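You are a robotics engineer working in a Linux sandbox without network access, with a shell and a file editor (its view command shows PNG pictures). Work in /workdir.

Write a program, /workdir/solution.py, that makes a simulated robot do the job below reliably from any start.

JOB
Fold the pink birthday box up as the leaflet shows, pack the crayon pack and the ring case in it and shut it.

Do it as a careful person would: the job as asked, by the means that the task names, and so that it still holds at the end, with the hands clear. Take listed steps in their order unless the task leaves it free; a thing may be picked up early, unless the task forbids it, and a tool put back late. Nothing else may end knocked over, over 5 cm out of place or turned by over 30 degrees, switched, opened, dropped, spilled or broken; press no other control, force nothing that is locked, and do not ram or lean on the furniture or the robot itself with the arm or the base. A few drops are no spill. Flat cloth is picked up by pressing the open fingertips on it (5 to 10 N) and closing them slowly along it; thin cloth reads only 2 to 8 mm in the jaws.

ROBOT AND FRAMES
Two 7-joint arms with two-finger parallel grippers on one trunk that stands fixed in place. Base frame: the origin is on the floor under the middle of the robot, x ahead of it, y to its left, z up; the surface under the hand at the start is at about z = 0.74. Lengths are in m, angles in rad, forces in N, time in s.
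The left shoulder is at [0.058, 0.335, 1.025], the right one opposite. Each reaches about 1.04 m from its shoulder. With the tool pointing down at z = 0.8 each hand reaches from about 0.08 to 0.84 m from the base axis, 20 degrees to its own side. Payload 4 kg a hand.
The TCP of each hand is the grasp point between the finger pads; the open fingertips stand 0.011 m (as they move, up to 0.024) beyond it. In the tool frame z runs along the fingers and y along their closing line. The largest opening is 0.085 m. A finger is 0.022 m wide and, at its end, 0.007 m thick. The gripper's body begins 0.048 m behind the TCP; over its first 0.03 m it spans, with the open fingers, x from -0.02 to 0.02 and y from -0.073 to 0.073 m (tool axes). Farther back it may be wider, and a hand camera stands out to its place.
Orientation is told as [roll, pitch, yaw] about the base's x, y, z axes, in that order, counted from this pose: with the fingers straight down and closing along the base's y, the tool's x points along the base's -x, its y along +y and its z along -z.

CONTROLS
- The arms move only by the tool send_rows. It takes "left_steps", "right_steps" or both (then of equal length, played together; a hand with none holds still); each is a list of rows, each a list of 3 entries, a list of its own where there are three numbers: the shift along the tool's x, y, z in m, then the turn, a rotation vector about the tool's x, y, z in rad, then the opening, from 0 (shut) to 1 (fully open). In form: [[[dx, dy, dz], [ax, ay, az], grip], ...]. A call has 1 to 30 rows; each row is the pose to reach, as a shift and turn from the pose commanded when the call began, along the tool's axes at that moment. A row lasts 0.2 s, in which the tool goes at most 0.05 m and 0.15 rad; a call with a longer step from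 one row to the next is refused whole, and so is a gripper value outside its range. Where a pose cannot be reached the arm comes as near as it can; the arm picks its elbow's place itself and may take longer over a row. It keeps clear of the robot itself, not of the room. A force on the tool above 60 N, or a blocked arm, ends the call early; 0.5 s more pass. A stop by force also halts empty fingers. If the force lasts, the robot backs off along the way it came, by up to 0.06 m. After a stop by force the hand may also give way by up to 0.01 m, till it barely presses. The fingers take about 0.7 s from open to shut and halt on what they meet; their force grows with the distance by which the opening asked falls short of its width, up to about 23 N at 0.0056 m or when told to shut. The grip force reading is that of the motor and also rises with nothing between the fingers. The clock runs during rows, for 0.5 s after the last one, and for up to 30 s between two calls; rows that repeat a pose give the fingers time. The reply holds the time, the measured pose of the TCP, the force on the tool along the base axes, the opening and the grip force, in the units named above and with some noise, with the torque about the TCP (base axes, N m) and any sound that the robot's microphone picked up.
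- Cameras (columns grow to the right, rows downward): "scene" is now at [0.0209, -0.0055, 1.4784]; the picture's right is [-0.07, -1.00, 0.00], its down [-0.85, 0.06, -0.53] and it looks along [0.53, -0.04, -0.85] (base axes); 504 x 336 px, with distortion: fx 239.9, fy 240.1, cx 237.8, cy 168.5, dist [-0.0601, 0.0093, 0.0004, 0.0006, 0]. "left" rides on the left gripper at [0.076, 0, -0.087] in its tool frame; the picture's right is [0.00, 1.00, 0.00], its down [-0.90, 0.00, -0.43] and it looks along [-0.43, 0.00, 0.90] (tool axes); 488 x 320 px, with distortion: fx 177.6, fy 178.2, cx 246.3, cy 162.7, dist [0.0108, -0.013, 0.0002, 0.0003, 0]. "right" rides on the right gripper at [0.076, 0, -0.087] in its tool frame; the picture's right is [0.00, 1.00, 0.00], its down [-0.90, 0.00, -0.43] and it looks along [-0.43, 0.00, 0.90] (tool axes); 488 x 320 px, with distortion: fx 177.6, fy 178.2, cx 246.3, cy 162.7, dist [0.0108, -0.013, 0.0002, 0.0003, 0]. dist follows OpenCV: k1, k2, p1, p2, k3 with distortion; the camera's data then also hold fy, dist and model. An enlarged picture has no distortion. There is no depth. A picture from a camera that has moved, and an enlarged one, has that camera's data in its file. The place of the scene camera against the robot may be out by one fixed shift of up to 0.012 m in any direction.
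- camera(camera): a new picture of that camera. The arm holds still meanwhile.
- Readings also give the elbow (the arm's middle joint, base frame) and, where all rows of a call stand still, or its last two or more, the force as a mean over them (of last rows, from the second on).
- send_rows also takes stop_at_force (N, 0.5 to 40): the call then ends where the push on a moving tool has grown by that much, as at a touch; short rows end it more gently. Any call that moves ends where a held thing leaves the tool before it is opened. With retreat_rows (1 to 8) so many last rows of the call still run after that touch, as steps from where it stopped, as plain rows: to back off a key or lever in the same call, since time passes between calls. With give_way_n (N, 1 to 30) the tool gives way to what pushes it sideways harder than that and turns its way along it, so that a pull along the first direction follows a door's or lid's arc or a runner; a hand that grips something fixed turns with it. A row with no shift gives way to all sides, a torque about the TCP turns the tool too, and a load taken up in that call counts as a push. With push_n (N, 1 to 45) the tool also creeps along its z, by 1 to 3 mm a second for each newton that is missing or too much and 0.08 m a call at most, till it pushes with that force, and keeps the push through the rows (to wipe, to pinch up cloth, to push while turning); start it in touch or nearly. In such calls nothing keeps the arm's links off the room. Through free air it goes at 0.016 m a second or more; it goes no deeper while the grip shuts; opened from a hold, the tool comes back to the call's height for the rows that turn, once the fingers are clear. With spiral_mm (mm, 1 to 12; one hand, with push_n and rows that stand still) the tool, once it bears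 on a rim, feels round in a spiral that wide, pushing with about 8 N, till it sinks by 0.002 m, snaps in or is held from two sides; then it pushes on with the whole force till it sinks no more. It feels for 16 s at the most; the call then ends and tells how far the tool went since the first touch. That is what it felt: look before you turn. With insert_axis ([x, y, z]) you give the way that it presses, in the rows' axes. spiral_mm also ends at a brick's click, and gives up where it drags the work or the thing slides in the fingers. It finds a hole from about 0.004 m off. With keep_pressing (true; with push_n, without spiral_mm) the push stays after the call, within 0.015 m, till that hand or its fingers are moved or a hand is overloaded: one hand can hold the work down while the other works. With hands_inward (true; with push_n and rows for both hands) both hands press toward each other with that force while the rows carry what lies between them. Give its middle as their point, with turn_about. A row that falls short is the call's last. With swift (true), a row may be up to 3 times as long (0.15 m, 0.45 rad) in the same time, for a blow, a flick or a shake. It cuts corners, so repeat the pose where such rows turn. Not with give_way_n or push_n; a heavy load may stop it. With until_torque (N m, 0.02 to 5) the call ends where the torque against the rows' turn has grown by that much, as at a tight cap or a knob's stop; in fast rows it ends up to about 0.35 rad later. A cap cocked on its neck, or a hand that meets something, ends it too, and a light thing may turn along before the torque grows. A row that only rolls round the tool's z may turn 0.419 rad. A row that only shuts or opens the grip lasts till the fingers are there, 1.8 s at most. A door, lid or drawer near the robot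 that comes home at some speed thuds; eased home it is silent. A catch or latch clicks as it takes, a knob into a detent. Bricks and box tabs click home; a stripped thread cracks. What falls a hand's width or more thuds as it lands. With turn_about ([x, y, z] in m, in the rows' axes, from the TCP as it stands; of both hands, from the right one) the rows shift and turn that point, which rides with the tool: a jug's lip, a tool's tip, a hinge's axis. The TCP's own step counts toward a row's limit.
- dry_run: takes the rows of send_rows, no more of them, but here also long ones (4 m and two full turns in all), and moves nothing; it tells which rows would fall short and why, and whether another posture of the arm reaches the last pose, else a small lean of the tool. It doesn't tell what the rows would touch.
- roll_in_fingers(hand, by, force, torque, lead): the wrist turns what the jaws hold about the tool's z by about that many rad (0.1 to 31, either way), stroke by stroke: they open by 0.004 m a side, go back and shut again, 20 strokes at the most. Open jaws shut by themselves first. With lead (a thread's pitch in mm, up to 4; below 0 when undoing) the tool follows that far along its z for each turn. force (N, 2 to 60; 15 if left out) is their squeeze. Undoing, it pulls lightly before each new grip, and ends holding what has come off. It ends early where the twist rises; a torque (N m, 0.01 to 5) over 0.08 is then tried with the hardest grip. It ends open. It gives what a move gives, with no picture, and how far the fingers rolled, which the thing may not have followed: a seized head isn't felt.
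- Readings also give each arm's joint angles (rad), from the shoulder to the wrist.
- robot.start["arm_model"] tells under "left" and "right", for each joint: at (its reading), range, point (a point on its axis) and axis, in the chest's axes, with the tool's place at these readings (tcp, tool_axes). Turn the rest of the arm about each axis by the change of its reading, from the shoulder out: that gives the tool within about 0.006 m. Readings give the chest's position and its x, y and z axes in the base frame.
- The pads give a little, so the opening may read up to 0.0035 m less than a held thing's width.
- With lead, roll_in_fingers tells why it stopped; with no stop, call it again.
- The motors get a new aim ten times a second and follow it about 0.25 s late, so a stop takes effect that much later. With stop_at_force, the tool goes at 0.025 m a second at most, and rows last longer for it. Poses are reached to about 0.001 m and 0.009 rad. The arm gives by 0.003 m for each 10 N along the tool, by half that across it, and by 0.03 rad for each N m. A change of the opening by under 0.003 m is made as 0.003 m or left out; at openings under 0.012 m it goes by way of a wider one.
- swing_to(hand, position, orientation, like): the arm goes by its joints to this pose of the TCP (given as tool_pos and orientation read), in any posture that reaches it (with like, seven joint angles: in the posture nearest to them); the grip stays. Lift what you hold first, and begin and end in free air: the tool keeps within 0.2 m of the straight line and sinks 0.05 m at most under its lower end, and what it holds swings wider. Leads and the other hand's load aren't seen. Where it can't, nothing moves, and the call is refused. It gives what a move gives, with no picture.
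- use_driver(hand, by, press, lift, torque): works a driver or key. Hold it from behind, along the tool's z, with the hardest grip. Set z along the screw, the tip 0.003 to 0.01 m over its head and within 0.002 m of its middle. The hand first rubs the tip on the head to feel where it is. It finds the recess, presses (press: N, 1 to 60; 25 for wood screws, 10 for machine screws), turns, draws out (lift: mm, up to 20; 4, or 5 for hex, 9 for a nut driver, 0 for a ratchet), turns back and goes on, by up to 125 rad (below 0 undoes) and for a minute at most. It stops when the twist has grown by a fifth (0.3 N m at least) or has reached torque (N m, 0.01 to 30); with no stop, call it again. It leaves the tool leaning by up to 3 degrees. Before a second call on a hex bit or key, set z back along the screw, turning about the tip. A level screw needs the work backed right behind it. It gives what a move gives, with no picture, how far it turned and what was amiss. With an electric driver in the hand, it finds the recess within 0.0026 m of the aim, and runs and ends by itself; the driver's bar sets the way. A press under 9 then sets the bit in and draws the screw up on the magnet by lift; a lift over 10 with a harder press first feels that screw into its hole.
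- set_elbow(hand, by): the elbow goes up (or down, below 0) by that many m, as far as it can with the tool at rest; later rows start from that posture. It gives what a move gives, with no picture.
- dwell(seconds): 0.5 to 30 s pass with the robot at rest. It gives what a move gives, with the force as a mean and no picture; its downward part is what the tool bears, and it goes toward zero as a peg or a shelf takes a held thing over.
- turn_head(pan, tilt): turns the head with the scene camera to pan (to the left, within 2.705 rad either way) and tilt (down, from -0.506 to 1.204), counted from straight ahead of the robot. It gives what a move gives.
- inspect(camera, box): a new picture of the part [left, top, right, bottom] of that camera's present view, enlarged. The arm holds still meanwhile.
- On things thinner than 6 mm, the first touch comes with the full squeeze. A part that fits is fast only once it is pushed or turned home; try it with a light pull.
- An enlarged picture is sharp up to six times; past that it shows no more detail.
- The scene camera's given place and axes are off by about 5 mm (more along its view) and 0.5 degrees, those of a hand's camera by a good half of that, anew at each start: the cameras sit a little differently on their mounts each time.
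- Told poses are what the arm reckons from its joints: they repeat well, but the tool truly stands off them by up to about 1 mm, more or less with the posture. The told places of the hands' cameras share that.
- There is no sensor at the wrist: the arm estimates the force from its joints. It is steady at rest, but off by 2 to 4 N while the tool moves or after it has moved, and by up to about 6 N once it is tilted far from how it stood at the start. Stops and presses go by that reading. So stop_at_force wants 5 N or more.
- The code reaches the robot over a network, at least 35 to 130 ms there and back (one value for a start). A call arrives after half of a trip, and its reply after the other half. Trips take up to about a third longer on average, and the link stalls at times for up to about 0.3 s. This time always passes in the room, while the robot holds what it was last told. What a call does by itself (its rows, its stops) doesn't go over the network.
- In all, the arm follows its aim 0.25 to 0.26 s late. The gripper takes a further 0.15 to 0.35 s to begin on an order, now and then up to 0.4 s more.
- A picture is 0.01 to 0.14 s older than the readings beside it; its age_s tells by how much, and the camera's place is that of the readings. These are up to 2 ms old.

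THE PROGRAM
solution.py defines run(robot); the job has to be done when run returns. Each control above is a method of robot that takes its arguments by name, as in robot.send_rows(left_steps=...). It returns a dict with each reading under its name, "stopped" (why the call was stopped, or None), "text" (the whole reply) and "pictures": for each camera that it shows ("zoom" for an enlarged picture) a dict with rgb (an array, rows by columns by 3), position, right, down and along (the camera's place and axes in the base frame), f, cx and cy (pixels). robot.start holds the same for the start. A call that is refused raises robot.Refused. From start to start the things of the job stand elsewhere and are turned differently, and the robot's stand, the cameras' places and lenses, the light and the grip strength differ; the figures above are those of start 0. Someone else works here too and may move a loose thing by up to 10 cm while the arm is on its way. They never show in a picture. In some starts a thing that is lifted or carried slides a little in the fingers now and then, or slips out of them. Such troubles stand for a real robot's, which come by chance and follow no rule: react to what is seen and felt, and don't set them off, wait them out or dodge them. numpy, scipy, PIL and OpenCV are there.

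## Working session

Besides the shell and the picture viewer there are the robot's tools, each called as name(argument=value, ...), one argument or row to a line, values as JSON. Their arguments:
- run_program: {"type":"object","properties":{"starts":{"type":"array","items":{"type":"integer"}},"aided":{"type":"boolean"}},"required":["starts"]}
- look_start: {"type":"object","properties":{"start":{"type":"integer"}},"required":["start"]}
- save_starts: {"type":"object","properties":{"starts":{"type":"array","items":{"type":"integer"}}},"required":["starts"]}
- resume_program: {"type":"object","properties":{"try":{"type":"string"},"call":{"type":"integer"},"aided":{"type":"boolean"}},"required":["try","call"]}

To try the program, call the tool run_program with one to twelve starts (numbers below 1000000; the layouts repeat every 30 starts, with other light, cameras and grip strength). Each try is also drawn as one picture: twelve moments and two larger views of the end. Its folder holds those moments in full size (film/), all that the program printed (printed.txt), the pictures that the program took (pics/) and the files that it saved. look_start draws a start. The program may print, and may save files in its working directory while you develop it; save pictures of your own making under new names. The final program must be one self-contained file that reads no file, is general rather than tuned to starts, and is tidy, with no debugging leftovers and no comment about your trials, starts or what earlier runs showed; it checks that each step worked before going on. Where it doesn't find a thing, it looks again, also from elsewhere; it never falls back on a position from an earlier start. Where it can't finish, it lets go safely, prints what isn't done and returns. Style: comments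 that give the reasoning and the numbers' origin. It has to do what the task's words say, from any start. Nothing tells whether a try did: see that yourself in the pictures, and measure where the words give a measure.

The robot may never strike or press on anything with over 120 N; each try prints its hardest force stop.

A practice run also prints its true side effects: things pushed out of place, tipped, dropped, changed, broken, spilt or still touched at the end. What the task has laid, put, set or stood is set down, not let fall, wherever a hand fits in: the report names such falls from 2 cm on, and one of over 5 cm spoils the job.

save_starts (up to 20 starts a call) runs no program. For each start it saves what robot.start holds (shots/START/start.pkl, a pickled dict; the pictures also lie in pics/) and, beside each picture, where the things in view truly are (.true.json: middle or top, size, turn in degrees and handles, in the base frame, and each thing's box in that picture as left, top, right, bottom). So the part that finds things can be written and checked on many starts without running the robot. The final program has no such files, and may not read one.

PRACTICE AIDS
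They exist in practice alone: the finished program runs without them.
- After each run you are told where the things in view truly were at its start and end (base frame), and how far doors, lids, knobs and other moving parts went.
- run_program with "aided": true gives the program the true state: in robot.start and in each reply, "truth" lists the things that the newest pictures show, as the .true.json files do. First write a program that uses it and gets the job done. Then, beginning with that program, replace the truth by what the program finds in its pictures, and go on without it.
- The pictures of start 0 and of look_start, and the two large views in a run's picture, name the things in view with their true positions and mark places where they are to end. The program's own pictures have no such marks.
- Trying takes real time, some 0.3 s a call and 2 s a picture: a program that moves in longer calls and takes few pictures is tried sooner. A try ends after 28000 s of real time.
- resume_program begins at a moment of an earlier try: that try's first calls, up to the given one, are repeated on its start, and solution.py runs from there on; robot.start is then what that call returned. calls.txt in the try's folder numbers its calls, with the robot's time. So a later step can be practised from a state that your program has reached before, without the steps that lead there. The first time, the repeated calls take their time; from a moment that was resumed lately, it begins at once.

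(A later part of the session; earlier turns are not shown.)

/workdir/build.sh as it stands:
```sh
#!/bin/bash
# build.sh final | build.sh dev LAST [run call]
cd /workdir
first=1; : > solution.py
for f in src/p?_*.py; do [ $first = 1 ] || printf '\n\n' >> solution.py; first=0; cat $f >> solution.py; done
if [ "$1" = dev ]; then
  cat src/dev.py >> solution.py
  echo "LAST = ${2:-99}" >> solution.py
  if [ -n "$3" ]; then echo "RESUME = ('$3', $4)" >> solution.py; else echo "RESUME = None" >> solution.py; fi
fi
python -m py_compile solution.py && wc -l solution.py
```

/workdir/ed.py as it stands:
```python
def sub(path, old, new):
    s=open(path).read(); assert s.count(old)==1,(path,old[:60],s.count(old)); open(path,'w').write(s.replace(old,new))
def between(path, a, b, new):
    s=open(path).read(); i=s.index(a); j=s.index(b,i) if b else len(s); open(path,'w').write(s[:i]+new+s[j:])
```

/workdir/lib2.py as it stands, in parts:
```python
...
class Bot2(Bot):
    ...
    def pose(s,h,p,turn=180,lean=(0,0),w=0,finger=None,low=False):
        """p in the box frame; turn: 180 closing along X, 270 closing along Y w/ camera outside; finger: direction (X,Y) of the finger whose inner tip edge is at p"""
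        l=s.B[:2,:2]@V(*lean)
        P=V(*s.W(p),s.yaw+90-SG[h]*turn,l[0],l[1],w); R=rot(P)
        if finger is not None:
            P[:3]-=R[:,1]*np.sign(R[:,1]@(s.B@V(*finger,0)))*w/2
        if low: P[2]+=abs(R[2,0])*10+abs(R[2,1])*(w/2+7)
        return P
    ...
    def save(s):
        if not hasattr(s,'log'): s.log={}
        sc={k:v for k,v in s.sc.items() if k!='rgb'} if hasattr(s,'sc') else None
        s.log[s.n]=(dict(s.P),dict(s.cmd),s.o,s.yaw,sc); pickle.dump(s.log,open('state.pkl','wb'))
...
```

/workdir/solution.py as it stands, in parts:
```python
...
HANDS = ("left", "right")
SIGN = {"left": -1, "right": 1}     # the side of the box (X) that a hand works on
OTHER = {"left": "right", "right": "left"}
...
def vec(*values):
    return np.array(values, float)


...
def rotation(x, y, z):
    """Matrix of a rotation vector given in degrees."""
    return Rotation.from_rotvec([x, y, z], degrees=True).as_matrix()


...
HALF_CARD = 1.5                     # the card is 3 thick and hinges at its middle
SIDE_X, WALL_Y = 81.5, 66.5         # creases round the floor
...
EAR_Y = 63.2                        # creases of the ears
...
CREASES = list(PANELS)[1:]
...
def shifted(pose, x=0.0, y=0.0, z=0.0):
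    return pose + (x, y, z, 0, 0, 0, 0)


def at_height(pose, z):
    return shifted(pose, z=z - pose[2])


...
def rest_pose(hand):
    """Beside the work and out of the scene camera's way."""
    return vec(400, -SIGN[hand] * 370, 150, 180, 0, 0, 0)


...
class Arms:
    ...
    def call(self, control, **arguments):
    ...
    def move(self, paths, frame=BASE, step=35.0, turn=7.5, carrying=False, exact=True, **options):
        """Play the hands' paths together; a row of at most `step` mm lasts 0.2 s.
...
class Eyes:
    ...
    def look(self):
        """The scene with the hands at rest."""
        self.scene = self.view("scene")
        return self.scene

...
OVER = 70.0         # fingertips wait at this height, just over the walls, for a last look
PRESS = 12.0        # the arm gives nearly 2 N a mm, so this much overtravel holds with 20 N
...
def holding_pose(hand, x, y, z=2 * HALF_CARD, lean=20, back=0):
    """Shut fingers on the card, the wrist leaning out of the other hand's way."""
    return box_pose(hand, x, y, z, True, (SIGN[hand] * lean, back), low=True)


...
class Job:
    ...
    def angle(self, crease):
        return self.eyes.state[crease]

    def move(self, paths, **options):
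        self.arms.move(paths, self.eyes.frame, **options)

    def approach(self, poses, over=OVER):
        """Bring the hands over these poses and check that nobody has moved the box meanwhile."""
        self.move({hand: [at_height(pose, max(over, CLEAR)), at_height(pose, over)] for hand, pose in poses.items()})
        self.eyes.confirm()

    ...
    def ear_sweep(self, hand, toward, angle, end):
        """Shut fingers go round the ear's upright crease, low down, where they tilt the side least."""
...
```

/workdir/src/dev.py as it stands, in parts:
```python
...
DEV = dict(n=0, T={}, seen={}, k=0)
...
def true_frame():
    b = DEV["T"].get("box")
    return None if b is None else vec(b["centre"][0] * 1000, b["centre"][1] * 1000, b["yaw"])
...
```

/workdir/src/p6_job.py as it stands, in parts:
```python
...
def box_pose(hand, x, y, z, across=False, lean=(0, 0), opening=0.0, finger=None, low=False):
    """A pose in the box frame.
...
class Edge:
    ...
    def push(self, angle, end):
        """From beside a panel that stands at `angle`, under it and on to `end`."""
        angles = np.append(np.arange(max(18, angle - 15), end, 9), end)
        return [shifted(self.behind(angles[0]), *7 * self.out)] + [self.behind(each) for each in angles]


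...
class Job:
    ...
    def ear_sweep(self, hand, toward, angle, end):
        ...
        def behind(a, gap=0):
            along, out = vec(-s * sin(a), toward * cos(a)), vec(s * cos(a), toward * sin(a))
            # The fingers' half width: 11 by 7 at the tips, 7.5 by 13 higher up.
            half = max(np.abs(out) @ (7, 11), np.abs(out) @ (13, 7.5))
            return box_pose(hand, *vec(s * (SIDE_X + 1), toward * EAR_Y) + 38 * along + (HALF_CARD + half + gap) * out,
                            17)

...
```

```bash
cd /workdir && cmp solution.py /tmp/final_a.py && echo same && for d in runs/076_*; do echo "$d: $(cat $d/printed.txt | tr '\n' ' ')"; done; ls runs/076_start209/pics | head -80
```

```text
same
runs/076_start205: The box is folded, packed and shut. 
runs/076_start206: The box is folded, packed and shut. 
runs/076_start207: The box is folded, packed and shut. 
runs/076_start208: The box is folded, packed and shut. 
runs/076_start209: The box is folded, packed and shut. 
runs/076_start210: The box is folded, packed and shut. 
runs/076_start211: The box is folded, packed and shut. 
runs/076_start212: The box is folded, packed and shut. 
runs/076_start213: The box is folded, packed and shut. 
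runs/076_start214: The box is folded, packed and shut. 
000_left.json
000_left.png
000_right.json
000_right.png
000_scene.json
000_scene.png
006_scene.json
006_scene.png
009_left.json
009_left.png
013_left.json
013_left.png
019_right.json
019_right.png
023_right.json
023_right.png
027_scene.json
027_scene.png
028_zoom.json
028_zoom.png
029_scene.json
029_scene.png
030_scene.json
030_scene.png
031_scene.json
031_scene.png
032_zoom.json
032_zoom.png
033_scene.json
033_scene.png
034_zoom.json
034_zoom.png
036_scene.json
036_scene.png
048_scene.json
048_scene.png
049_zoom.json
049_zoom.png
050_scene.json
050_scene.png
051_zoom.json
051_zoom.png
053_scene.json
053_scene.png
061_scene.json
061_scene.png
062_zoom.json
062_zoom.png
064_scene.json
064_scene.png
073_scene.json
073_scene.png
074_zoom.json
074_zoom.png
075_scene.json
075_scene.png
076_zoom.json
076_zoom.png
077_scene.json
077_scene.png
078_zoom.json
078_zoom.png
080_scene.json
080_scene.png
093_scene.json
093_scene.png
094_zoom.json
094_zoom.png
095_scene.json
095_scene.png
096_zoom.json
096_zoom.png
097_scene.json
097_scene.png
098_zoom.json
098_zoom.png
100_scene.json
100_scene.png
113_scene.json
113_scene.png
```

View /workdir/runs/076_start209/film.png

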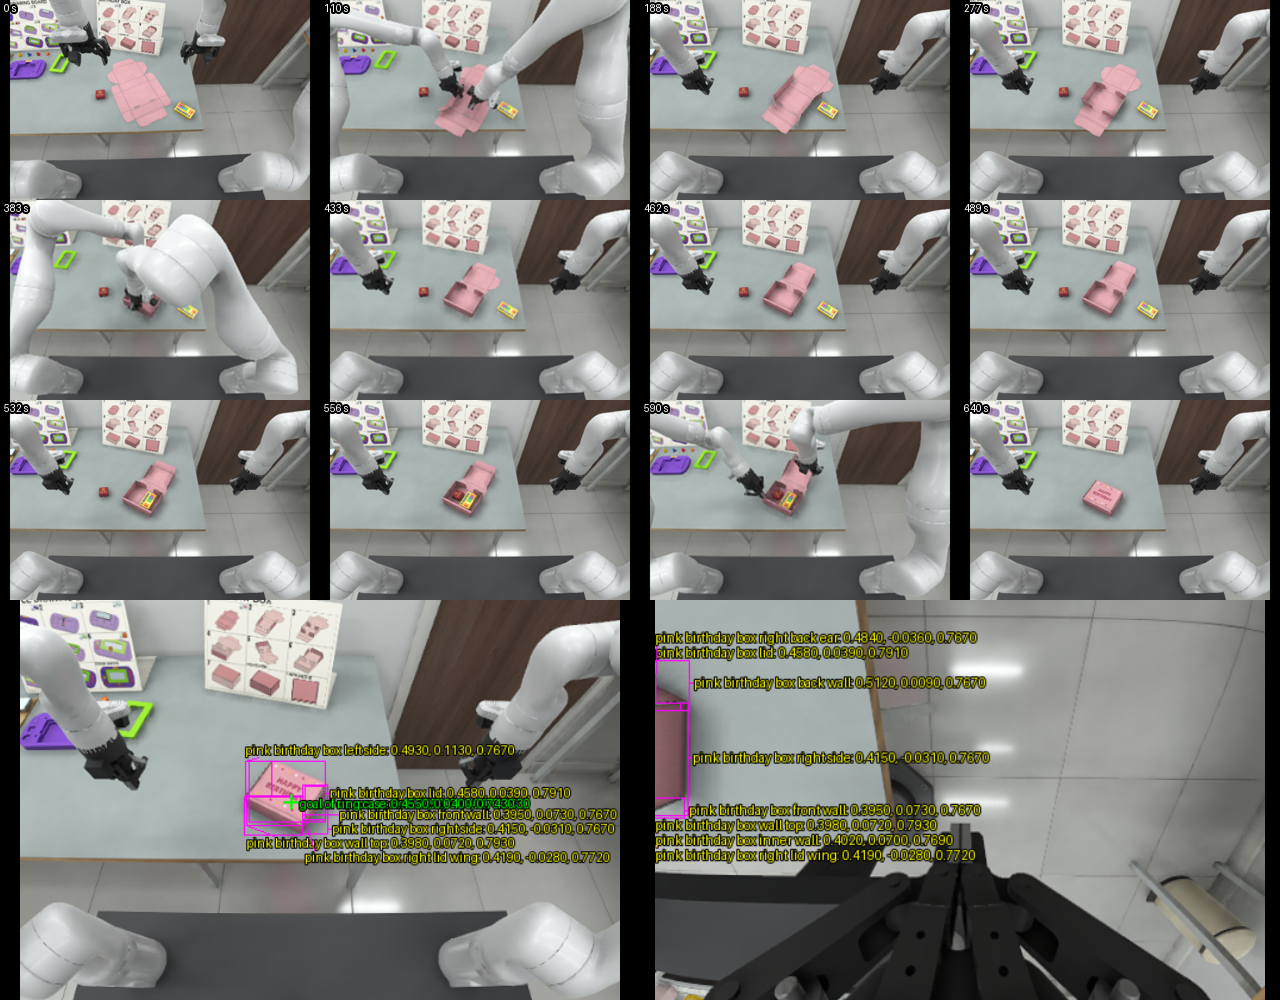

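```bash
cd /workdir && python - <<'E'
from PIL import Image, ImageDraw
import glob
fs=[f for f in sorted(glob.glob('runs/076_start209/pics/*_zoom.png')) if 70<int(f.split('/')[-1][:3])<190]
print([f.split('/')[-1][:3] for f in fs])
W=330
im=Image.new('RGB',(W*5,W*((len(fs)+4)//5)))
for i,f in enumerate(fs):
    a=Image.open(f).convert('RGB'); a.thumbnail((W,W)); ImageDraw.Draw(a).text((3,3),f.split('/')[-1][:3],fill=(0,0,0))
    im.paste(a,(W*(i%5),W*(i//5)))
im.save('/tmp/ears209.png')
E
sed -n 74,150p runs/076_start209/calls.txt | tr '\n' ';'
```

```text
['074', '076', '078', '094', '096', '098', '114', '116', '118', '128', '144', '146', '148', '164', '166', '168', '177', '179', '181']
74 142.9 s send_rows;75 145.0 s send_rows;76 147.6 s send_rows;77 147.6 s camera;78 147.7 s inspect;79 149.2 s camera;80 149.3 s inspect;81 150.8 s camera;82 150.9 s inspect;83 155.2 s send_rows;84 155.3 s camera;85 156.5 s send_rows;86 157.9 s send_rows;87 159.3 s send_rows;88 165.9 s send_rows;89 168.7 s send_rows;90 171.7 s send_rows;91 178.2 s send_rows;92 181.2 s send_rows;93 182.5 s send_rows;94 186.3 s send_rows;95 186.4 s camera;96 186.5 s inspect;97 187.9 s camera;98 188.3 s inspect;99 189.8 s camera;100 189.8 s inspect;101 192.9 s send_rows;102 193.0 s camera;103 196.1 s send_rows;104 198.2 s send_rows;105 200.4 s send_rows;106 201.8 s send_rows;107 203.9 s send_rows;108 204.0 s camera;109 204.1 s inspect;110 208.4 s send_rows;111 208.5 s camera;112 209.7 s send_rows;113 211.0 s send_rows;114 212.4 s send_rows;115 219.0 s send_rows;116 220.9 s send_rows;117 223.9 s send_rows;118 230.5 s send_rows;119 233.2 s send_rows;120 234.6 s send_rows;121 238.4 s send_rows;122 238.5 s camera;123 238.6 s inspect;124 240.1 s camera;125 240.1 s inspect;126 241.6 s camera;127 241.7 s inspect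;128 245.0 s send_rows;129 245.1 s camera;130 246.3 s send_rows;131 247.7 s send_rows;132 249.0 s send_rows;133 255.6 s send_rows;134 258.4 s send_rows;135 261.4 s send_rows;136 268.0 s send_rows;137 270.7 s send_rows;138 272.1 s send_rows;139 274.6 s send_rows;140 274.7 s camera;141 274.8 s inspect;142 276.3 s camera;143 276.4 s inspect;144 277.4 s camera;145 277.5 s inspect;146 281.8 s send_rows;147 281.9 s camera;148 283.0 s send_rows;149 286.2 s send_rows;150 287.4 s send_rows;
```

View /tmp/ears209.png

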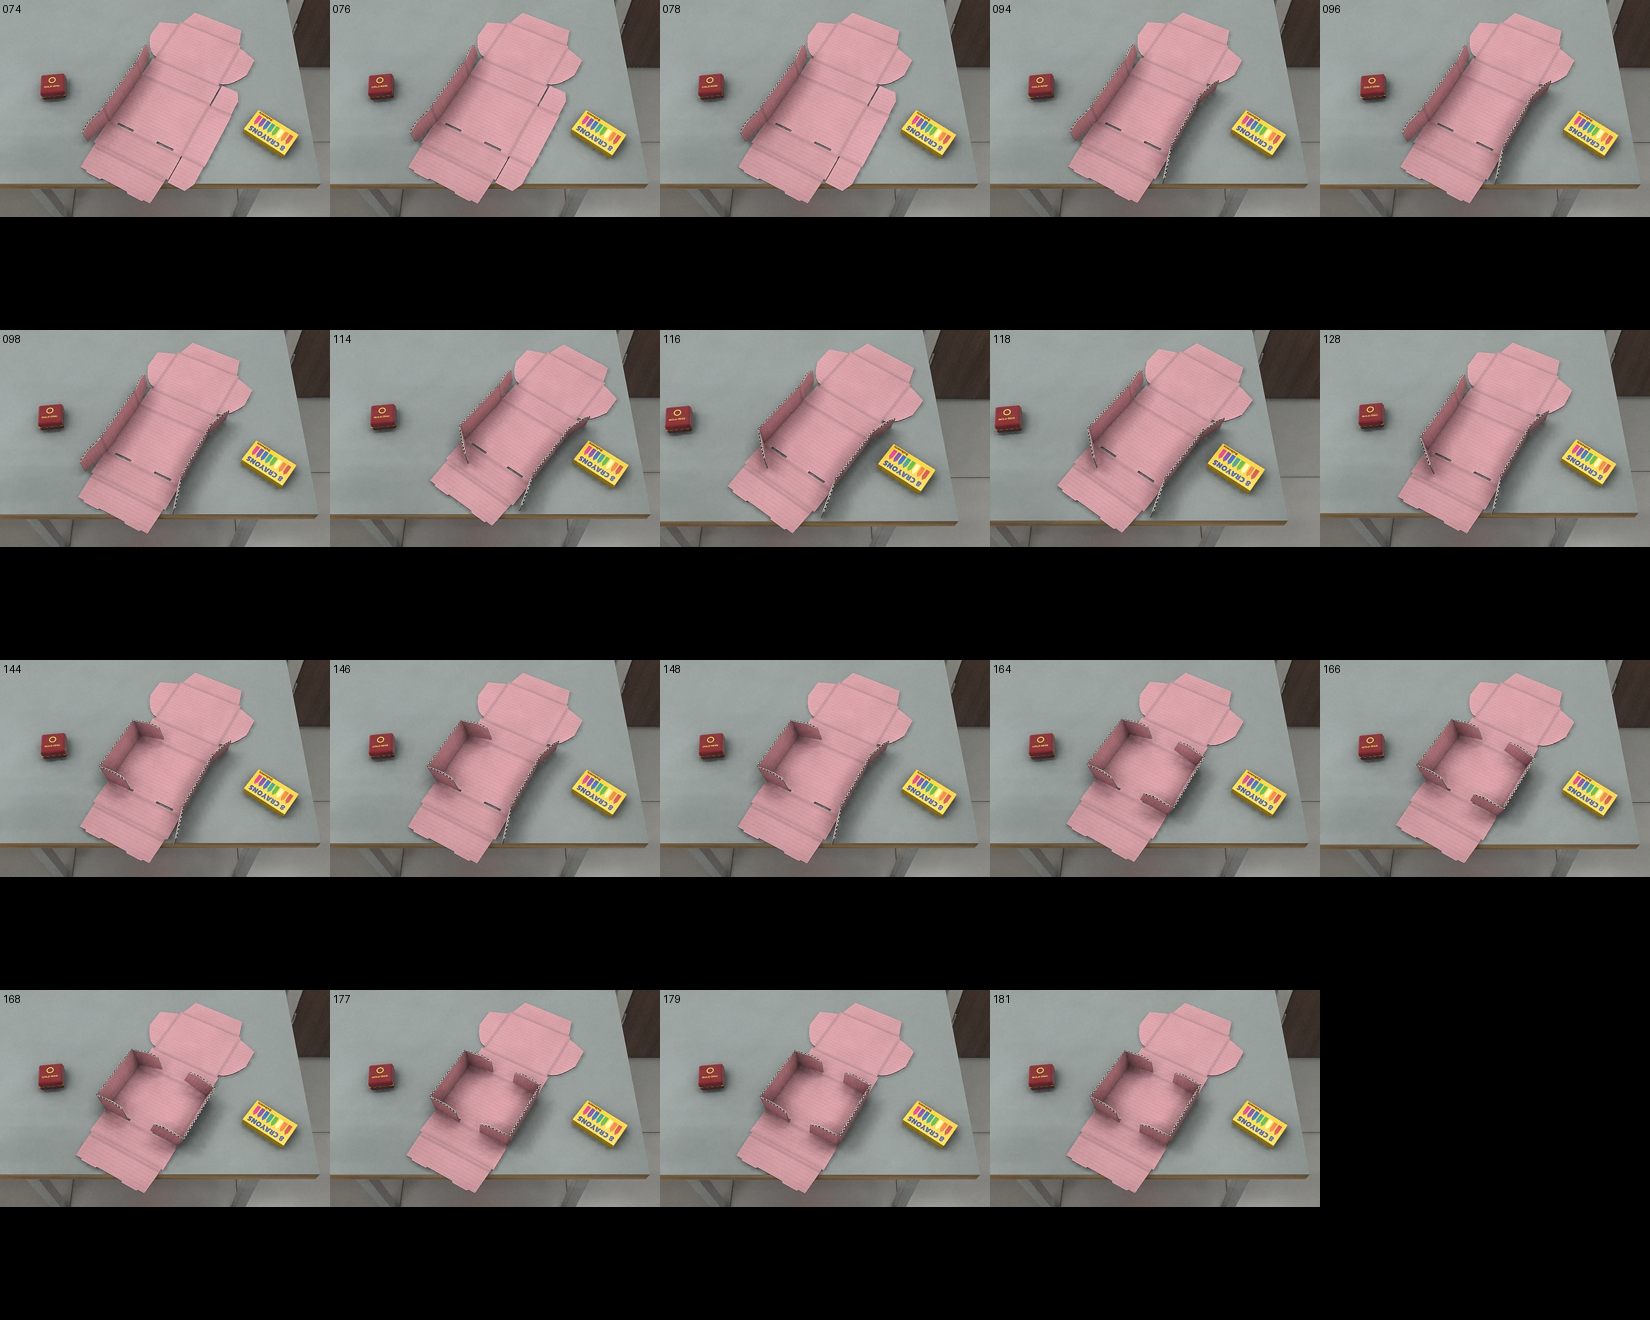

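```bash
cd /workdir && cat src/dev.py && cat tr.sh && sed -n 60,135p src/p1_geom.py
```

```text
# ================================================================= development harness
import pickle, time, traceback
np.set_printoptions(precision=1, suppress=True, linewidth=220)
DEV = dict(n=0, T={}, seen={}, k=0)
TR = open("trace.txt", "w", buffering=1)
def short(k): return "".join(w[0] for w in k.split())
def tname(n): return n.replace("pink birthday box", "").replace("lid wing", "wing").replace("lid flap", "flap").strip() or "box"
def take(rep):
    for t in rep.get("truth") or []: DEV["T"][tname(t["name"])] = dict(t, n=DEV["n"])
def true_frame():
    b = DEV["T"].get("box")
    return None if b is None else vec(b["centre"][0] * 1000, b["centre"][1] * 1000, b["yaw"])
_call = Arms.call
def call(self, control, **kw):
    DEV["n"] += 1
    rep = _call(self, control, **kw); take(rep)
    job = DEV["job"]; fr = job.eyes.frame; B = rotation(0, 0, fr[2]); out = []
    if control == "send_rows":
        for h in HANDS:
            if f"{h}_steps" in kw or abs(self.push(h)) > 6:
                p = self.measured(h); f = B.T @ vec(*self.reading[f"{h}_contact_force"])
                out.append("%s %s F%s w%.1f" % (h[0], np.round(B.T @ (p[:3] - (*fr[:2], 0))), np.round(f), self.width(h)))
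    for k, t in DEV["T"].items():
        if t["n"] != DEV["n"]: continue
        if "now" in t and k in PANELS:
            if abs(t["now"] - DEV["seen"].get(k, 0)) > 1.9: out.append("%s=%.0f" % (short(k), t["now"])); DEV["seen"][k] = t["now"]
        elif k in ("box", "crayon pack", "ring case") and "centre" in t:
            v = vec(*vec(*t["centre"]) * 1000, t["yaw"], t.get("tilt", 0)); old = DEV["seen"].get(k)
            if old is None or np.abs(v - old).max() > 1.9: out.append("%s@%s" % (short(k), np.round(v))); DEV["seen"][k] = v
    if control == "swing_to": out.append(kw["hand"] + str(DEV.get("q" + kw["hand"])) + "->" + str(np.round(rep[kw["hand"] + "_joint angles"], 2).tolist()))
    for h in HANDS: DEV["q" + h] = np.round(self.reading[h + "_joint angles"], 2).tolist()
    extra = {k: v for k, v in rep.items() if (k == "stopped" and v) or k == "heard" or "approached" in k}
    print(DEV["n"], "%.0f" % rep.get("t", 0), "" if control == "send_rows" else control, *out, str(extra)[:200] if extra else "", file=TR)
    if extra and list(extra) != ["heard"] or "thud" in str(extra): print("  !", DEV["n"], re.sub("[{}']|stopped|the commanded pose is now the measured one|, approached as far as the arm can", "", str(extra))[:110])
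    return rep
Arms.call = call
def dump(tag, *data):
    DEV["k"] += 1
    pickle.dump((data, {k: t for k, t in DEV["T"].items()}, DEV["n"]), open("%s_%03d.pkl" % (tag, DEV["n"]), "wb"))
def vdata(v): return dict(camera=v.camera, tint=v.tint, picture=dict(rgb=v.rgb, position=v.centre / 1000, right=v.axes[0], down=v.axes[1], along=v.axes[2], f=v.focal[0], fy=v.focal[1], cx=v.middle[0], cy=v.middle[1], dist=v.dist))
_fc = fit_creases
def fit_creases(view, state, creases, outcomes):
    new, share = _fc(view, state, creases, outcomes)
    dump("fit", vdata(view), state, list(creases), outcomes); tf = true_frame()
    msg = "share %.2f " % share + " ".join("%s=%.0f" % (short(k), new[k]) for k in creases)
    if tf is not None and DEV["T"]["box"]["n"] == DEV["n"]:
        e = vec(new["x"], new["y"], new["yaw"]) - tf
        errs = {short(k): round(new[k] - DEV["T"][k]["now"]) for k in CREASES if k in DEV["T"] and DEV["T"][k]["n"] == DEV["n"] and abs(new[k] - DEV["T"][k]["now"]) > 4}
        msg += " err %s %s" % (e, errs or "")
        if np.abs(e).max() > 4.2 or any(abs(v) > 18 and k not in ("wt", "iw", "f") for k, v in errs.items()): print("  ? fit", DEV["n"], msg)
    print("    fit", msg, file=TR)
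    return new, share
_ft = find_thing
def find_thing(view, name, state, base=0.0):
    r = _ft(view, name, state, base); t = DEV["T"].get(name)
    if base != 3: dump("thing" + name[0], vdata(view), state, name)
    msg = "%s %s %s" % (view.camera, name, r and (np.round(r[0]), round(r[1], 1)))
    if r and t: msg += " err %s" % vec(*r[0][:2] - vec(*t["centre"][:2]) * 1000, nearest(r[0][2] - t["yaw"], 0, 180 if name[0] == "c" else 90))
    print("    thing", msg, file=TR)
    return r
Arms.push = lambda self, hand: self.reading[hand + "_contact_force"][2]
_np = new_pink
def new_pink(*a):
    r = _np(*a)
    if r > 50: print("new pink", round(r), file=TR)
    return r
_cal = calibrate
def calibrate(views, state):
    dump("cal", [vdata(v) for v in views], state)
    r = _cal(views, state); tf = true_frame()
    print("cal", r and tf is not None and vec(r["x"], r["y"], r["yaw"]) - tf)
    return r
def run(robot):
    job = DEV["job"] = Job(robot); take(robot.start); first = 0; saved = {}
    if RESUME:
        saved = pickle.load(open("/workdir/runs/%s/state.pkl" % RESUME[0], "rb"))
        key = max(k for k in saved if k <= RESUME[1])
        first, pose, d, e = saved[key]
        if key == RESUME[1]: job.arms.pose = pose
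        else:
            for h in HANDS: job.arms.pose[h][YAW] = nearest(job.arms.pose[h][YAW], 150)
        job.__dict__.update(d); job.eyes.__dict__.update(e); DEV["n"] = RESUME[1]
        job.eyes.look()
    for i, (what, step) in enumerate(job.steps()):
        if i < first: continue
        if i >= LAST: break
        saved[DEV["n"]] = pickle.loads(pickle.dumps((i, job.arms.pose, {k: v for k, v in job.__dict__.items() if k not in ("arms", "eyes")}, dict(state=job.eyes.state, tints=job.eyes.tints))))
        pickle.dump(saved, open("state.pkl", "wb")); n = DEV["n"]
        print("==", i, what, file=TR)
        try: step()
        except Exception as e:
            print("FAILED", n, what, repr(e))
            if not isinstance(e, (GiveUp, Trouble)): print(traceback.format_exc()[-700:])
            break
        A = {k: t["now"] for k, t in DEV["T"].items() if "now" in t and k in PANELS}; old = DEV.get("A", {})
        print(n, *("%s%.0f" % (short(k), v) for k, v in A.items() if abs(v - old.get(k, 0)) > 6 and v > 0), end="|")
        DEV["A"] = A; DEV["kept"] = job.kept
    print("k%.2f" % job.kept)
grep -v -E "camera $|inspect $|dwell|fit share|swing_to|^[0-9]+ [0-9]+ +$" runs/$1/trace.txt | sed -E 's/l \[-(29|30|31)[^]]*\] F\[[^]]*\] w0.0 //; s/r \[3[3-5][^]]*\] F\[[^]]*\] w0.0 //; s/array|np.float64//g; s/\{.stopped.*/STOP/' | grep -v -E "^[0-9]+ [0-9]+ +$" | cut -c1-130


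def nearest(angle, to, period=360):
    """The angle that equals `angle` up to `period` and lies nearest `to`."""
    return to + (angle - to + period / 2) % period - period / 2


# ------------------------------------------------------------------ the things

# Length, width and height of the things to pack, and the radius of their corners.
SIZES = {"crayon pack": (92, 55, 17, 0), "ring case": (50, 50, 26, 4)}

# The die-cut, measured in enlarged pictures of the flat blank.
HALF_CARD = 1.5                     # the card is 3 thick and hinges at its middle
SIDE_X, WALL_Y = 81.5, 66.5         # creases round the floor
WALL = 51.2                         # height of the walls between their creases
EAR_Y = 63.2                        # creases of the ears
WALL_TOP, INNER_WALL = 6.8, 48.6    # the two panels that roll over the front ears
LID, FLAP = 122.8, 42.5
WING_X = 77.0                       # creases of the wings
LID_Y = WALL_Y + WALL               # crease of the lid in the flat blank
FLAP_Y = LID_Y + LID
RIM = WALL + 2 * HALF_CARD          # height of the folded front wall


def die_cut():
    """Each panel's parent, the way it points from its crease, and its convex outline.

    An outline begins with the two ends of the crease that joins it to its parent.
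    """
    def strip(y0, y1, x0, x1):
        return [(-x0, y0), (x0, y0), (x1, y1), (-x1, y1)]

    top = -WALL_Y - WALL
    inner = top - WALL_TOP
    panels = {
        "floor": (None, (0, 1), strip(-WALL_Y, WALL_Y, SIDE_X, SIDE_X)),
        "front wall": ("floor", (0, -1), strip(-WALL_Y, top, 82.5, 82.5)),
        "wall top": ("front wall", (0, -1), strip(top, inner, 82.5, 82.5)),
        "inner wall": ("wall top", (0, -1), strip(inner, inner - INNER_WALL, 79, 76)),
        "back wall": ("floor", (0, 1), strip(WALL_Y, LID_Y, 82, 82)),
        "lid": ("back wall", (0, 1), strip(LID_Y, FLAP_Y, WING_X, WING_X)),
        "flap": ("lid", (0, 1), strip(FLAP_Y, FLAP_Y + FLAP, 71.5, 60.5)),
    }
    rim = SIDE_X + WALL
    side = [(SIDE_X, -EAR_Y), (SIDE_X, EAR_Y), (rim, EAR_Y), (rim, -EAR_Y)]
    front = [(84.5, -EAR_Y), (130.8, -EAR_Y), (130.8, -104), (121, -122), (84.5, -122)]
    back = [(84.5, EAR_Y), (130.8, EAR_Y), (130.8, 100), (121, 120.3), (84.5, 120.3)]
    wing = [(WING_X, 122), (WING_X, 234), (120, 217), (120, 169), (105, 140), (95, 130), (87, 125)]
    for hand, s in SIGN.items():
        for name, parent, out, outline in (("side", "floor", (s, 0), side),
                                           ("front ear", f"{hand} side", (0, -1), front),
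                                           ("back ear", f"{hand} side", (0, 1), back),
                                           ("wing", "lid", (s, 0), wing)):
            panels[f"{hand} {name}"] = (parent, out, [(s * x, y) for x, y in outline])
    return {name: (parent, vec(*out), np.array(outline, float))
            for name, (parent, out, outline) in panels.items()}


PANELS = die_cut()
CREASES = list(PANELS)[1:]
ROLL = ("wall top", "inner wall")


def panel_frames(state):
    """Axes and origin of each panel's copy of the flat blank's frame, in the base frame.

    `state` holds the box's x, y and yaw and, under each panel's name, its crease's angle.
    """
    frames = {}
    for name, (parent, out, outline) in PANELS.items():
        if parent is None:
            frames[name] = rotation(0, 0, state["yaw"]), vec(state["x"], state["y"], TABLE + HALF_CARD)
            continue
        axes, origin = frames[parent]
        fold = rotation(out[1] * state[name], -out[0] * state[name], 0)
```

```bash
cd /workdir && cat > src/eartest.py <<'E'

def run(robot):
    job = DEV["job"] = Job(robot)
    for h in HANDS: job.arms.pose[h] = rest_pose(h)
    job.eyes.look()
    tf = true_frame(); job.eyes.state.update(x=tf[0], y=tf[1], yaw=tf[2])
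    for k in CREASES:
        if k in DEV["T"]: job.eyes.state[k] = DEV["T"][k]["now"]
    def show(tag):
        job.arms.call("camera", camera="scene")
        T = DEV["T"]
        g = lambda k: ("%.0f" % T[k]["now"] + ("" if T[k]["n"] == DEV["n"] else "?")) if k in T else "-"
        B = rotation(0, 0, tf[2])
        print(tag, "side", g("left side"), "ear", g("left front ear"), "fw", g("front wall"), "box", true_frame() - tf, "Fl", np.round(B.T @ vec(*job.arms.reading["left_contact_force"])), "Fr", np.round(B.T @ vec(*job.arms.reading["right_contact_force"])))
    show("start")
    hand = "left"
    hold = holding_pose(OTHER[hand], -35 * SIGN[hand], 0)
    sweep = job.ear_sweep(hand, -1, job.angle("left front ear"), 146)
    job.approach({OTHER[hand]: hold, hand: sweep[0]})
    job.move({OTHER[hand]: [shifted(hold, z=10)]}, step=20)
    job.move({OTHER[hand]: [shifted(hold, z=-PRESS)]}, step=7)
    job.move({hand: [at_height(sweep[0], OVER), sweep[0]]}, step=25)
    for i, p in enumerate(sweep[1:15]):
        job.move({hand: [p]}, step=13)
        show(12 * i)
        if i in (6, 8, 10):
            job.arms.call("camera", camera="right"); job.arms.call("camera", camera="left")
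E
./build.sh dev 13 && cat src/eartest.py >> solution.py
```

```text
1804 solution.py
```

resume_program(
  try="076_start209",
  call=109,
  aided=true,
)

```text
start 209: the program ran to its end; ended at 225 s after 41 calls; force stops 0; side effects: party box is still touched; party box left front ear is still touched; picture: runs/077_start209/film.png
truly, at the start (base frame, m): pink birthday box middle [0.498, 0.043, 0.741], turned -66.0 degrees; crayon pack middle [0.39, -0.185, 0.748], turned 52.0 degrees; pink birthday box inside top [0.499, 0.044, 0.743], turned -66.0 degrees; ring case middle [0.499, 0.258, 0.753], turned -83.0 degrees; pink birthday box right front ear middle [0.457, -0.093, 0.741], turned to -0.0 degrees (shut 90.0, open 0.0); pink birthday box right side middle [0.542, -0.055, 0.741], turned to -0.0 degrees (shut 90.0, open 0.0); pink birthday box right back ear middle [0.625, -0.017, 0.741], turned to 0.0 degrees (shut 90.0, open 0.0); pink birthday box front wall middle [0.414, 0.005, 0.741], turned to -0.0 degrees (shut 90.0, open 0.0); pink birthday box wall top middle [0.387, -0.007, 0.741], turned to -0.0 degrees (shut 90.0, open 0.0); pink birthday box inner wall middle [0.361, -0.019, 0.741], turned to -0.0 degrees (shut 90.0, open 0.0); pink birthday box left side middle [0.453, 0.141, 0.741], turned to -0.0 degrees (shut 90.0, open 0.0); pink birthday box left front ear middle [0.369, 0.102, 0.741], turned to -0.0 degrees (shut 90.0, open 0.0); pink birthday box left back ear middle [0.537, 0.178, 0.741], turned to 0.0 degrees (shut 90.0, open 0.0); pink birthday box back wall middle [0.582, 0.081, 0.741], turned to -0.0 degrees (shut 90.0, open 0.0); pink birthday box left lid wing middle [0.624, 0.206, 0.741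], turned to 0.0 degrees (shut 90.0, open 0.0); pink birthday box right lid wing middle [0.703, 0.031, 0.741], turned to 0.0 degrees (shut 90.0, open 0.0)
truly, at the end (base frame, m): pink birthday box middle [0.439, 0.036, 0.741], turned -118.0 degrees; crayon pack middle [0.39, -0.185, 0.748], turned 52.0 degrees; pink birthday box inside top [0.44, 0.035, 0.743], turned -118.0 degrees; ring case middle [0.499, 0.258, 0.753], turned -83.0 degrees; pink birthday box left front ear middle [0.434, 0.115, 0.77], turned to 138.0 degrees (shut 90.0, open 0.0); pink birthday box right side middle [0.399, -0.038, 0.767], turned to 84.1 degrees (shut 90.0, open 0.0); pink birthday box left side middle [0.48, 0.113, 0.767], turned to 78.1 degrees (shut 90.0, open 0.0); pink birthday box front wall middle [0.358, 0.08, 0.742], turned to 0.0 degrees (shut 90.0, open 0.0); pink birthday box wall top middle [0.332, 0.093, 0.742], turned to 1.1 degrees (shut 90.0, open 0.0); pink birthday box right front ear middle [0.315, -0.003, 0.766], turned to -16.7 degrees (shut 90.0, open 0.0); pink birthday box right back ear middle [0.475, -0.088, 0.766], turned to -16.9 degrees (shut 90.0, open 0.0); pink birthday box back wall middle [0.52, -0.007, 0.741], turned to 0.1 degrees (shut 90.0, open 0.0); pink birthday box inner wall middle [0.307, 0.106, 0.742], turned to 0.2 degrees (shut 90.0, open 0.0); pink birthday box left back ear middle [0.563, 0.075, 0.765], turned to -11.5 degrees (shut 90.0, open 0.0); pink birthday box lid middle [0.597, -0.048, 0.742], turned to -0.1 degrees (shut 90.0, open 0.0); pink birthday box right lid wing middle [0.555, -0.134, 0.742], turned to 0.2 degrees (shut 90.0, open 0.0)
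truly, parts that move: pink birthday box right front ear turns from 90 (shut) to 0 (open) degrees: -0 at the start, -41.3 to 0.1 on the way, -16.7 at the end; pink birthday box right side turns from 90 (shut) to 0 (open) degrees: -0 at the start, -0 to 150.2 on the way, 84.1 at the end; pink birthday box right back ear turns from 90 (shut) to 0 (open) degrees: 0 at the start, -41.3 to 0.2 on the way, -16.9 at the end; pink birthday box front wall turns from 90 (shut) to 0 (open) degrees: -0 at the start, -0 to 0.1 on the way, 0 at the end; pink birthday box wall top turns from 90 (shut) to 0 (open) degrees: -0 at the start, -0 to 1.2 on the way, 1.1 at the end; pink birthday box inner wall turns from 90 (shut) to 0 (open) degrees: -0 at the start, -0 to 0.2 on the way, 0.2 at the end; pink birthday box left side turns from 90 (shut) to 0 (open) degrees: -0 at the start, -0 to 147.3 on the way, 78.1 at the end; pink birthday box left front ear turns from 90 (shut) to 0 (open) degrees: -0 at the start, -29.2 to 138.3 on the way, 138 at the end
start side 83 ear 49 fw 0 box [0. 0. 0.] Fl [ 0.  1. -1.] Fr [-1. -1. -1.]
0 side 83 ear 49 fw 0 box [1. 0. 0.] Fl [ 0. -1.  0.] Fr [ 7. -1. 21.]
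12 side 83 ear 49 fw 0 box [1. 0. 0.] Fl [ 1. -1.  1.] Fr [ 7. -2. 21.]
24 side 83 ear 59 fw 0 box [1. 0. 0.] Fl [-1.  1.  1.] Fr [ 7. -1. 22.]
36 side 82 ear 71 fw 0 box [1. 0. 0.] Fl [1. 0. 0.] Fr [ 7. -1. 21.]
48 side 83 ear 81 fw 0 box [1. 0. 0.] Fl [ 2. -1.  0.] Fr [ 6. -1. 21.]
60 side 83 ear 92 fw 0 box [1. 0. 0.] Fl [ 1. -1.  0.] Fr [ 6. -1. 21.]
72 side 82 ear 103 fw 0 box [1. 0. 0.] Fl [ 0. -1.  1.] Fr [ 6. -1. 21.]
84 side 82 ear 114 fw 0 box [1. 0. 0.] Fl [ 1. -0.  0.] Fr [ 6. -1. 21.]
96 side 80 ear 124 fw 0 box [1. 0. 0.] Fl [ 2. -0.  1.] Fr [ 7. -2. 22.]
108 side 79 ear 134 fw 0 box [1. 0. 0.] Fl [ 2. -1.  1.] Fr [ 6. -1. 21.]
120 side 78 ear 138 fw 0 box [1. 0. 0.] Fl [ 1. -0.  1.] Fr [ 6. -1. 21.]
132 side 78 ear 138 fw 0 box [1. 0. 0.] Fl [ 2. -0.  1.] Fr [ 6. -1. 21.]
144 side 78 ear 138 fw 0 box [1. 0. 0.] Fl [ 2. -0.  1.] Fr [ 6. -1. 21.]
156 side 78 ear 138 fw 0 box [1. 0. 0.] Fl [2. 0. 1.] Fr [ 6. -1. 21.]
```

resume_program(
  try="076_start209",
  call=82,
  aided=true,
)

```text
start 209: the program ran to its end; ended at 174 s after 41 calls; force stops 0; side effects: party box is still touched; party box left front ear is still touched; picture: runs/078_start209/film.png
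truly, at the start (base frame, m): pink birthday box middle [0.498, 0.043, 0.741], turned -66.0 degrees; crayon pack middle [0.39, -0.185, 0.748], turned 52.0 degrees; pink birthday box inside top [0.499, 0.044, 0.743], turned -66.0 degrees; ring case middle [0.499, 0.258, 0.753], turned -83.0 degrees; pink birthday box right front ear middle [0.457, -0.093, 0.741], turned to -0.0 degrees (shut 90.0, open 0.0); pink birthday box right side middle [0.542, -0.055, 0.741], turned to -0.0 degrees (shut 90.0, open 0.0); pink birthday box right back ear middle [0.625, -0.017, 0.741], turned to 0.0 degrees (shut 90.0, open 0.0); pink birthday box front wall middle [0.414, 0.005, 0.741], turned to -0.0 degrees (shut 90.0, open 0.0); pink birthday box wall top middle [0.387, -0.007, 0.741], turned to -0.0 degrees (shut 90.0, open 0.0); pink birthday box inner wall middle [0.361, -0.019, 0.741], turned to -0.0 degrees (shut 90.0, open 0.0); pink birthday box left side middle [0.453, 0.141, 0.741], turned to -0.0 degrees (shut 90.0, open 0.0); pink birthday box left front ear middle [0.369, 0.102, 0.741], turned to -0.0 degrees (shut 90.0, open 0.0); pink birthday box left back ear middle [0.537, 0.178, 0.741], turned to 0.0 degrees (shut 90.0, open 0.0); pink birthday box back wall middle [0.582, 0.081, 0.741], turned to -0.0 degrees (shut 90.0, open 0.0); pink birthday box left lid wing middle [0.624, 0.206, 0.741], turned to 0.0 degrees (shut 90.0, open 0.0); pink birthday box right lid wing middle [0.703, 0.031, 0.741], turned to 0.0 degrees (shut 90.0, open 0.0)
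truly, at the end (base frame, m): pink birthday box middle [0.442, 0.033, 0.741], turned -117.0 degrees; crayon pack middle [0.39, -0.185, 0.748], turned 52.0 degrees; pink birthday box inside top [0.443, 0.033, 0.743], turned -117.0 degrees; ring case middle [0.499, 0.258, 0.753], turned -83.0 degrees; pink birthday box left front ear middle [0.437, 0.113, 0.77], turned to 142.6 degrees (shut 90.0, open 0.0); pink birthday box right side middle [0.404, -0.042, 0.767], turned to 84.0 degrees (shut 90.0, open 0.0); pink birthday box left side middle [0.481, 0.111, 0.767], turned to 78.2 degrees (shut 90.0, open 0.0); pink birthday box front wall middle [0.359, 0.075, 0.742], turned to 0.0 degrees (shut 90.0, open 0.0); pink birthday box wall top middle [0.334, 0.088, 0.742], turned to 1.2 degrees (shut 90.0, open 0.0); pink birthday box right back ear middle [0.481, -0.09, 0.766], turned to -16.9 degrees (shut 90.0, open 0.0); pink birthday box right front ear middle [0.319, -0.008, 0.766], turned to -16.7 degrees (shut 90.0, open 0.0); pink birthday box back wall middle [0.524, -0.008, 0.741], turned to 0.1 degrees (shut 90.0, open 0.0); pink birthday box inner wall middle [0.308, 0.1, 0.742], turned to -0.0 degrees (shut 90.0, open 0.0); pink birthday box left back ear middle [0.565, 0.075, 0.765], turned to -11.6 degrees (shut 90.0, open 0.0); pink birthday box lid middle [0.602, -0.047, 0.742], turned to -0.1 degrees (shut 90.0, open 0.0); pink birthday box right lid wing middle [0.562, -0.134, 0.742], turned to 0.1 degrees (shut 90.0, open 0.0)
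truly, parts that move: pink birthday box right front ear turns from 90 (shut) to 0 (open) degrees: -0 at the start, -41.3 to 0.1 on the way, -16.7 at the end; pink birthday box right side turns from 90 (shut) to 0 (open) degrees: -0 at the start, -0 to 150.2 on the way, 84 at the end; pink birthday box right back ear turns from 90 (shut) to 0 (open) degrees: 0 at the start, -41.3 to 0.2 on the way, -16.9 at the end; pink birthday box front wall turns from 90 (shut) to 0 (open) degrees: -0 at the start, -1.3 to 0.1 on the way, 0 at the end; pink birthday box wall top turns from 90 (shut) to 0 (open) degrees: -0 at the start, -0 to 1.4 on the way, 1.2 at the end; pink birthday box inner wall turns from 90 (shut) to 0 (open) degrees: -0 at the start, -0 to -0 on the way, -0 at the end; pink birthday box left side turns from 90 (shut) to 0 (open) degrees: -0 at the start, -0 to 147.3 on the way, 78.2 at the end; pink birthday box left front ear turns from 90 (shut) to 0 (open) degrees: -0 at the start, -29.2 to 142.6 on the way, 142.6 at the end
start side 82 ear -12 fw 0 box [0. 0. 0.] Fl [1. 0. 1.] Fr [0. 0. 0.]
0 side 88 ear 0 fw 0 box [0. 0. 0.] Fl [1. 0. 1.] Fr [ 7. -1. 20.]
12 side 92 ear 7 fw 0 box [0. 0. 0.] Fl [0. 1. 1.] Fr [ 7. -1. 20.]
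24 side 93 ear 18 fw 0 box [0. 0. 0.] Fl [-1.  0.  0.] Fr [ 7. -1. 21.]
36 side 95 ear 24 fw -0 box [0. 0. 0.] Fl [-8. -2.  2.] Fr [ 7. -1. 21.]
48 side 96 ear 29 fw -1 box [0. 0. 0.] Fl [-13.  -4.   4.] Fr [ 9. -1. 22.]
60 side 91 ear 54 fw -0 box [ 1. -2.  1.] Fl [ 1. -1.  2.] Fr [ 9.  2. 22.]
72 side 91 ear 69 fw -0 box [ 1. -2.  1.] Fl [ 0. -0.  0.] Fr [ 9.  2. 22.]
84 side 90 ear 82 fw -0 box [ 1. -2.  1.] Fl [ 1. -0.  0.] Fr [ 8.  2. 22.]
96 side 90 ear 94 fw -0 box [ 1. -2.  1.] Fl [ 1. -2. -0.] Fr [ 8.  2. 22.]
108 side 88 ear 108 fw -0 box [ 1. -2.  1.] Fl [ 0.  0. -0.] Fr [ 8.  2. 22.]
120 side 86 ear 120 fw -0 box [ 1. -2.  1.] Fl [ 1. -0. -1.] Fr [ 8.  2. 22.]
132 side 84 ear 131 fw -0 box [ 1. -2.  1.] Fl [ 1. -0.  0.] Fr [ 8.  2. 21.]
144 side 80 ear 141 fw -0 box [ 1. -2.  1.] Fl [ 0. -1.  1.] Fr [ 8.  2. 22.]
156 side 78 ear 143 fw 0 box [ 1. -2.  1.] Fl [ 0. -2.  1.] Fr [ 8.  2. 22.]
```

```bash
cd /workdir && python - <<'E'
from ed import sub
p='src/p6_job.py'
sub(p,'''            return box_pose(hand, *vec(s * (SIDE_X + 1), toward * EAR_Y) + 38 * along + (HALF_CARD + half + gap) * out,
                            17)''',
'''            point = vec(s * (SIDE_X + 1), toward * EAR_Y) + 38 * along + (HALF_CARD + half + gap) * out
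            # A push at the ear's top would tip the side in till the ear's lower corner digs into the
            # card. So at first the hand leans away by the fingers' taper, and only the tips push.
            return box_pose(hand, *point, 17, lean=out * np.interp(a, (45, 90), (0 if gap else 10, 0)))''')
E
./build.sh dev 13 && cat src/eartest.py >> solution.py
```

```text
1806 solution.py
```

resume_program(
  try="076_start209",
  call=82,
  aided=true,
)

```text
start 209: the program ran to its end; ended at 173 s after 41 calls; force stops 0; side effects: party box is still touched; party box left front ear is still touched; picture: runs/079_start209/film.png
truly, at the start (base frame, m): pink birthday box middle [0.498, 0.043, 0.741], turned -66.0 degrees; crayon pack middle [0.39, -0.185, 0.748], turned 52.0 degrees; pink birthday box inside top [0.499, 0.044, 0.743], turned -66.0 degrees; ring case middle [0.499, 0.258, 0.753], turned -83.0 degrees; pink birthday box right front ear middle [0.457, -0.093, 0.741], turned to -0.0 degrees (shut 90.0, open 0.0); pink birthday box right side middle [0.542, -0.055, 0.741], turned to -0.0 degrees (shut 90.0, open 0.0); pink birthday box right back ear middle [0.625, -0.017, 0.741], turned to 0.0 degrees (shut 90.0, open 0.0); pink birthday box front wall middle [0.414, 0.005, 0.741], turned to -0.0 degrees (shut 90.0, open 0.0); pink birthday box wall top middle [0.387, -0.007, 0.741], turned to -0.0 degrees (shut 90.0, open 0.0); pink birthday box inner wall middle [0.361, -0.019, 0.741], turned to -0.0 degrees (shut 90.0, open 0.0); pink birthday box left side middle [0.453, 0.141, 0.741], turned to -0.0 degrees (shut 90.0, open 0.0); pink birthday box left front ear middle [0.369, 0.102, 0.741], turned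 to -0.0 degrees (shut 90.0, open 0.0); pink birthday box left back ear middle [0.537, 0.178, 0.741], turned to 0.0 degrees (shut 90.0, open 0.0); pink birthday box back wall middle [0.582, 0.081, 0.741], turned to -0.0 degrees (shut 90.0, open 0.0); pink birthday box left lid wing middle [0.624, 0.206, 0.741], turned to 0.0 degrees (shut 90.0, open 0.0); pink birthday box right lid wing middle [0.703, 0.031, 0.741], turned to 0.0 degrees (shut 90.0, open 0.0)
truly, at the end (base frame, m): pink birthday box middle [0.442, 0.035, 0.741], turned -118.0 degrees; crayon pack middle [0.39, -0.185, 0.748], turned 52.0 degrees; pink birthday box inside top [0.443, 0.035, 0.743], turned -118.0 degrees; ring case middle [0.499, 0.258, 0.753], turned -83.0 degrees; pink birthday box left front ear middle [0.437, 0.114, 0.77], turned to 140.5 degrees (shut 90.0, open 0.0); pink birthday box right side middle [0.402, -0.039, 0.767], turned to 84.1 degrees (shut 90.0, open 0.0); pink birthday box left side middle [0.482, 0.111, 0.767], turned to 79.9 degrees (shut 90.0, open 0.0); pink birthday box front wall middle [0.36, 0.079, 0.742], turned to 0.0 degrees (shut 90.0, open 0.0); pink birthday box wall top middle [0.334, 0.092, 0.742], turned to 0.5 degrees (shut 90.0, open 0.0); pink birthday box right back ear middle [0.478, -0.089, 0.766], turned to -16.9 degrees (shut 90.0, open 0.0); pink birthday box right front ear middle [0.318, -0.004, 0.766], turned to -16.7 degrees (shut 90.0, open 0.0); pink birthday box back wall middle [0.523, -0.008, 0.741], turned to 0.1 degrees (shut 90.0, open 0.0); pink birthday box inner wall middle [0.309, 0.105, 0.742], turned to -0.0 degrees (shut 90.0, open 0.0); pink birthday box left back ear middle [0.565, 0.074, 0.766], turned to -11.6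 degrees (shut 90.0, open 0.0); pink birthday box lid middle [0.6, -0.049, 0.742], turned to -0.0 degrees (shut 90.0, open 0.0); pink birthday box right lid wing middle [0.558, -0.135, 0.742], turned to 0.1 degrees (shut 90.0, open 0.0)
truly, parts that move: pink birthday box right front ear turns from 90 (shut) to 0 (open) degrees: -0 at the start, -16.7 to -0 on the way, -16.7 at the end; pink birthday box right side turns from 90 (shut) to 0 (open) degrees: -0 at the start, -0 to 84.1 on the way, 84.1 at the end; pink birthday box right back ear turns from 90 (shut) to 0 (open) degrees: 0 at the start, -16.9 to 0 on the way, -16.9 at the end; pink birthday box front wall turns from 90 (shut) to 0 (open) degrees: -0 at the start, -0 to -0 on the way, 0 at the end; pink birthday box wall top turns from 90 (shut) to 0 (open) degrees: -0 at the start, -0 to 0.5 on the way, 0.5 at the end; pink birthday box inner wall turns from 90 (shut) to 0 (open) degrees: -0 at the start, -0 to -0 on the way, -0 at the end; pink birthday box left side turns from 90 (shut) to 0 (open) degrees: -0 at the start, -0 to 93.2 on the way, 79.9 at the end; pink birthday box left front ear turns from 90 (shut) to 0 (open) degrees: -0 at the start, -11.6 to 140.6 on the way, 140.5 at the end
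start side 82 ear -12 fw 0 box [0. 0. 0.] Fl [1. 0. 1.] Fr [0. 0. 0.]
0 side 82 ear -0 fw 0 box [0. 0. 0.] Fl [1. 1. 0.] Fr [ 7. -1. 21.]
12 side 84 ear 10 fw 0 box [0. 0. 0.] Fl [-0.  1.  1.] Fr [ 7. -1. 21.]
24 side 89 ear 18 fw 0 box [0. 0. 0.] Fl [-1.  0.  1.] Fr [ 7. -1. 21.]
36 side 93 ear 28 fw 0 box [0. 0. 0.] Fl [-2. -1.  0.] Fr [ 7. -1. 20.]
48 side 93 ear 42 fw -0 box [0. 0. 0.] Fl [-0.  1.  1.] Fr [ 7. -1. 20.]
60 side 92 ear 57 fw -0 box [0. 0. 0.] Fl [-1. -1.  1.] Fr [ 7. -1. 20.]
72 side 91 ear 70 fw -0 box [0. 0. 0.] Fl [-1. -1.  1.] Fr [ 7. -1. 20.]
84 side 91 ear 83 fw -0 box [0. 0. 0.] Fl [0. 0. 0.] Fr [ 7. -1. 20.]
96 side 89 ear 95 fw -0 box [0. 0. 0.] Fl [ 1. -1.  1.] Fr [ 7. -1. 20.]
108 side 88 ear 106 fw -0 box [0. 0. 0.] Fl [-1. -1.  1.] Fr [ 7. -1. 21.]
120 side 86 ear 119 fw -0 box [0. 0. 0.] Fl [-0. -1. -0.] Fr [ 6. -1. 20.]
132 side 84 ear 128 fw -0 box [0. 0. 0.] Fl [ 1. -1. -1.] Fr [ 6. -1. 21.]
144 side 82 ear 139 fw -0 box [1. 0. 0.] Fl [ 1. -0.  1.] Fr [ 6. -1. 21.]
156 side 80 ear 140 fw 0 box [1. 0. 0.] Fl [ 1. -0.  1.] Fr [ 6. -1. 20.]
```

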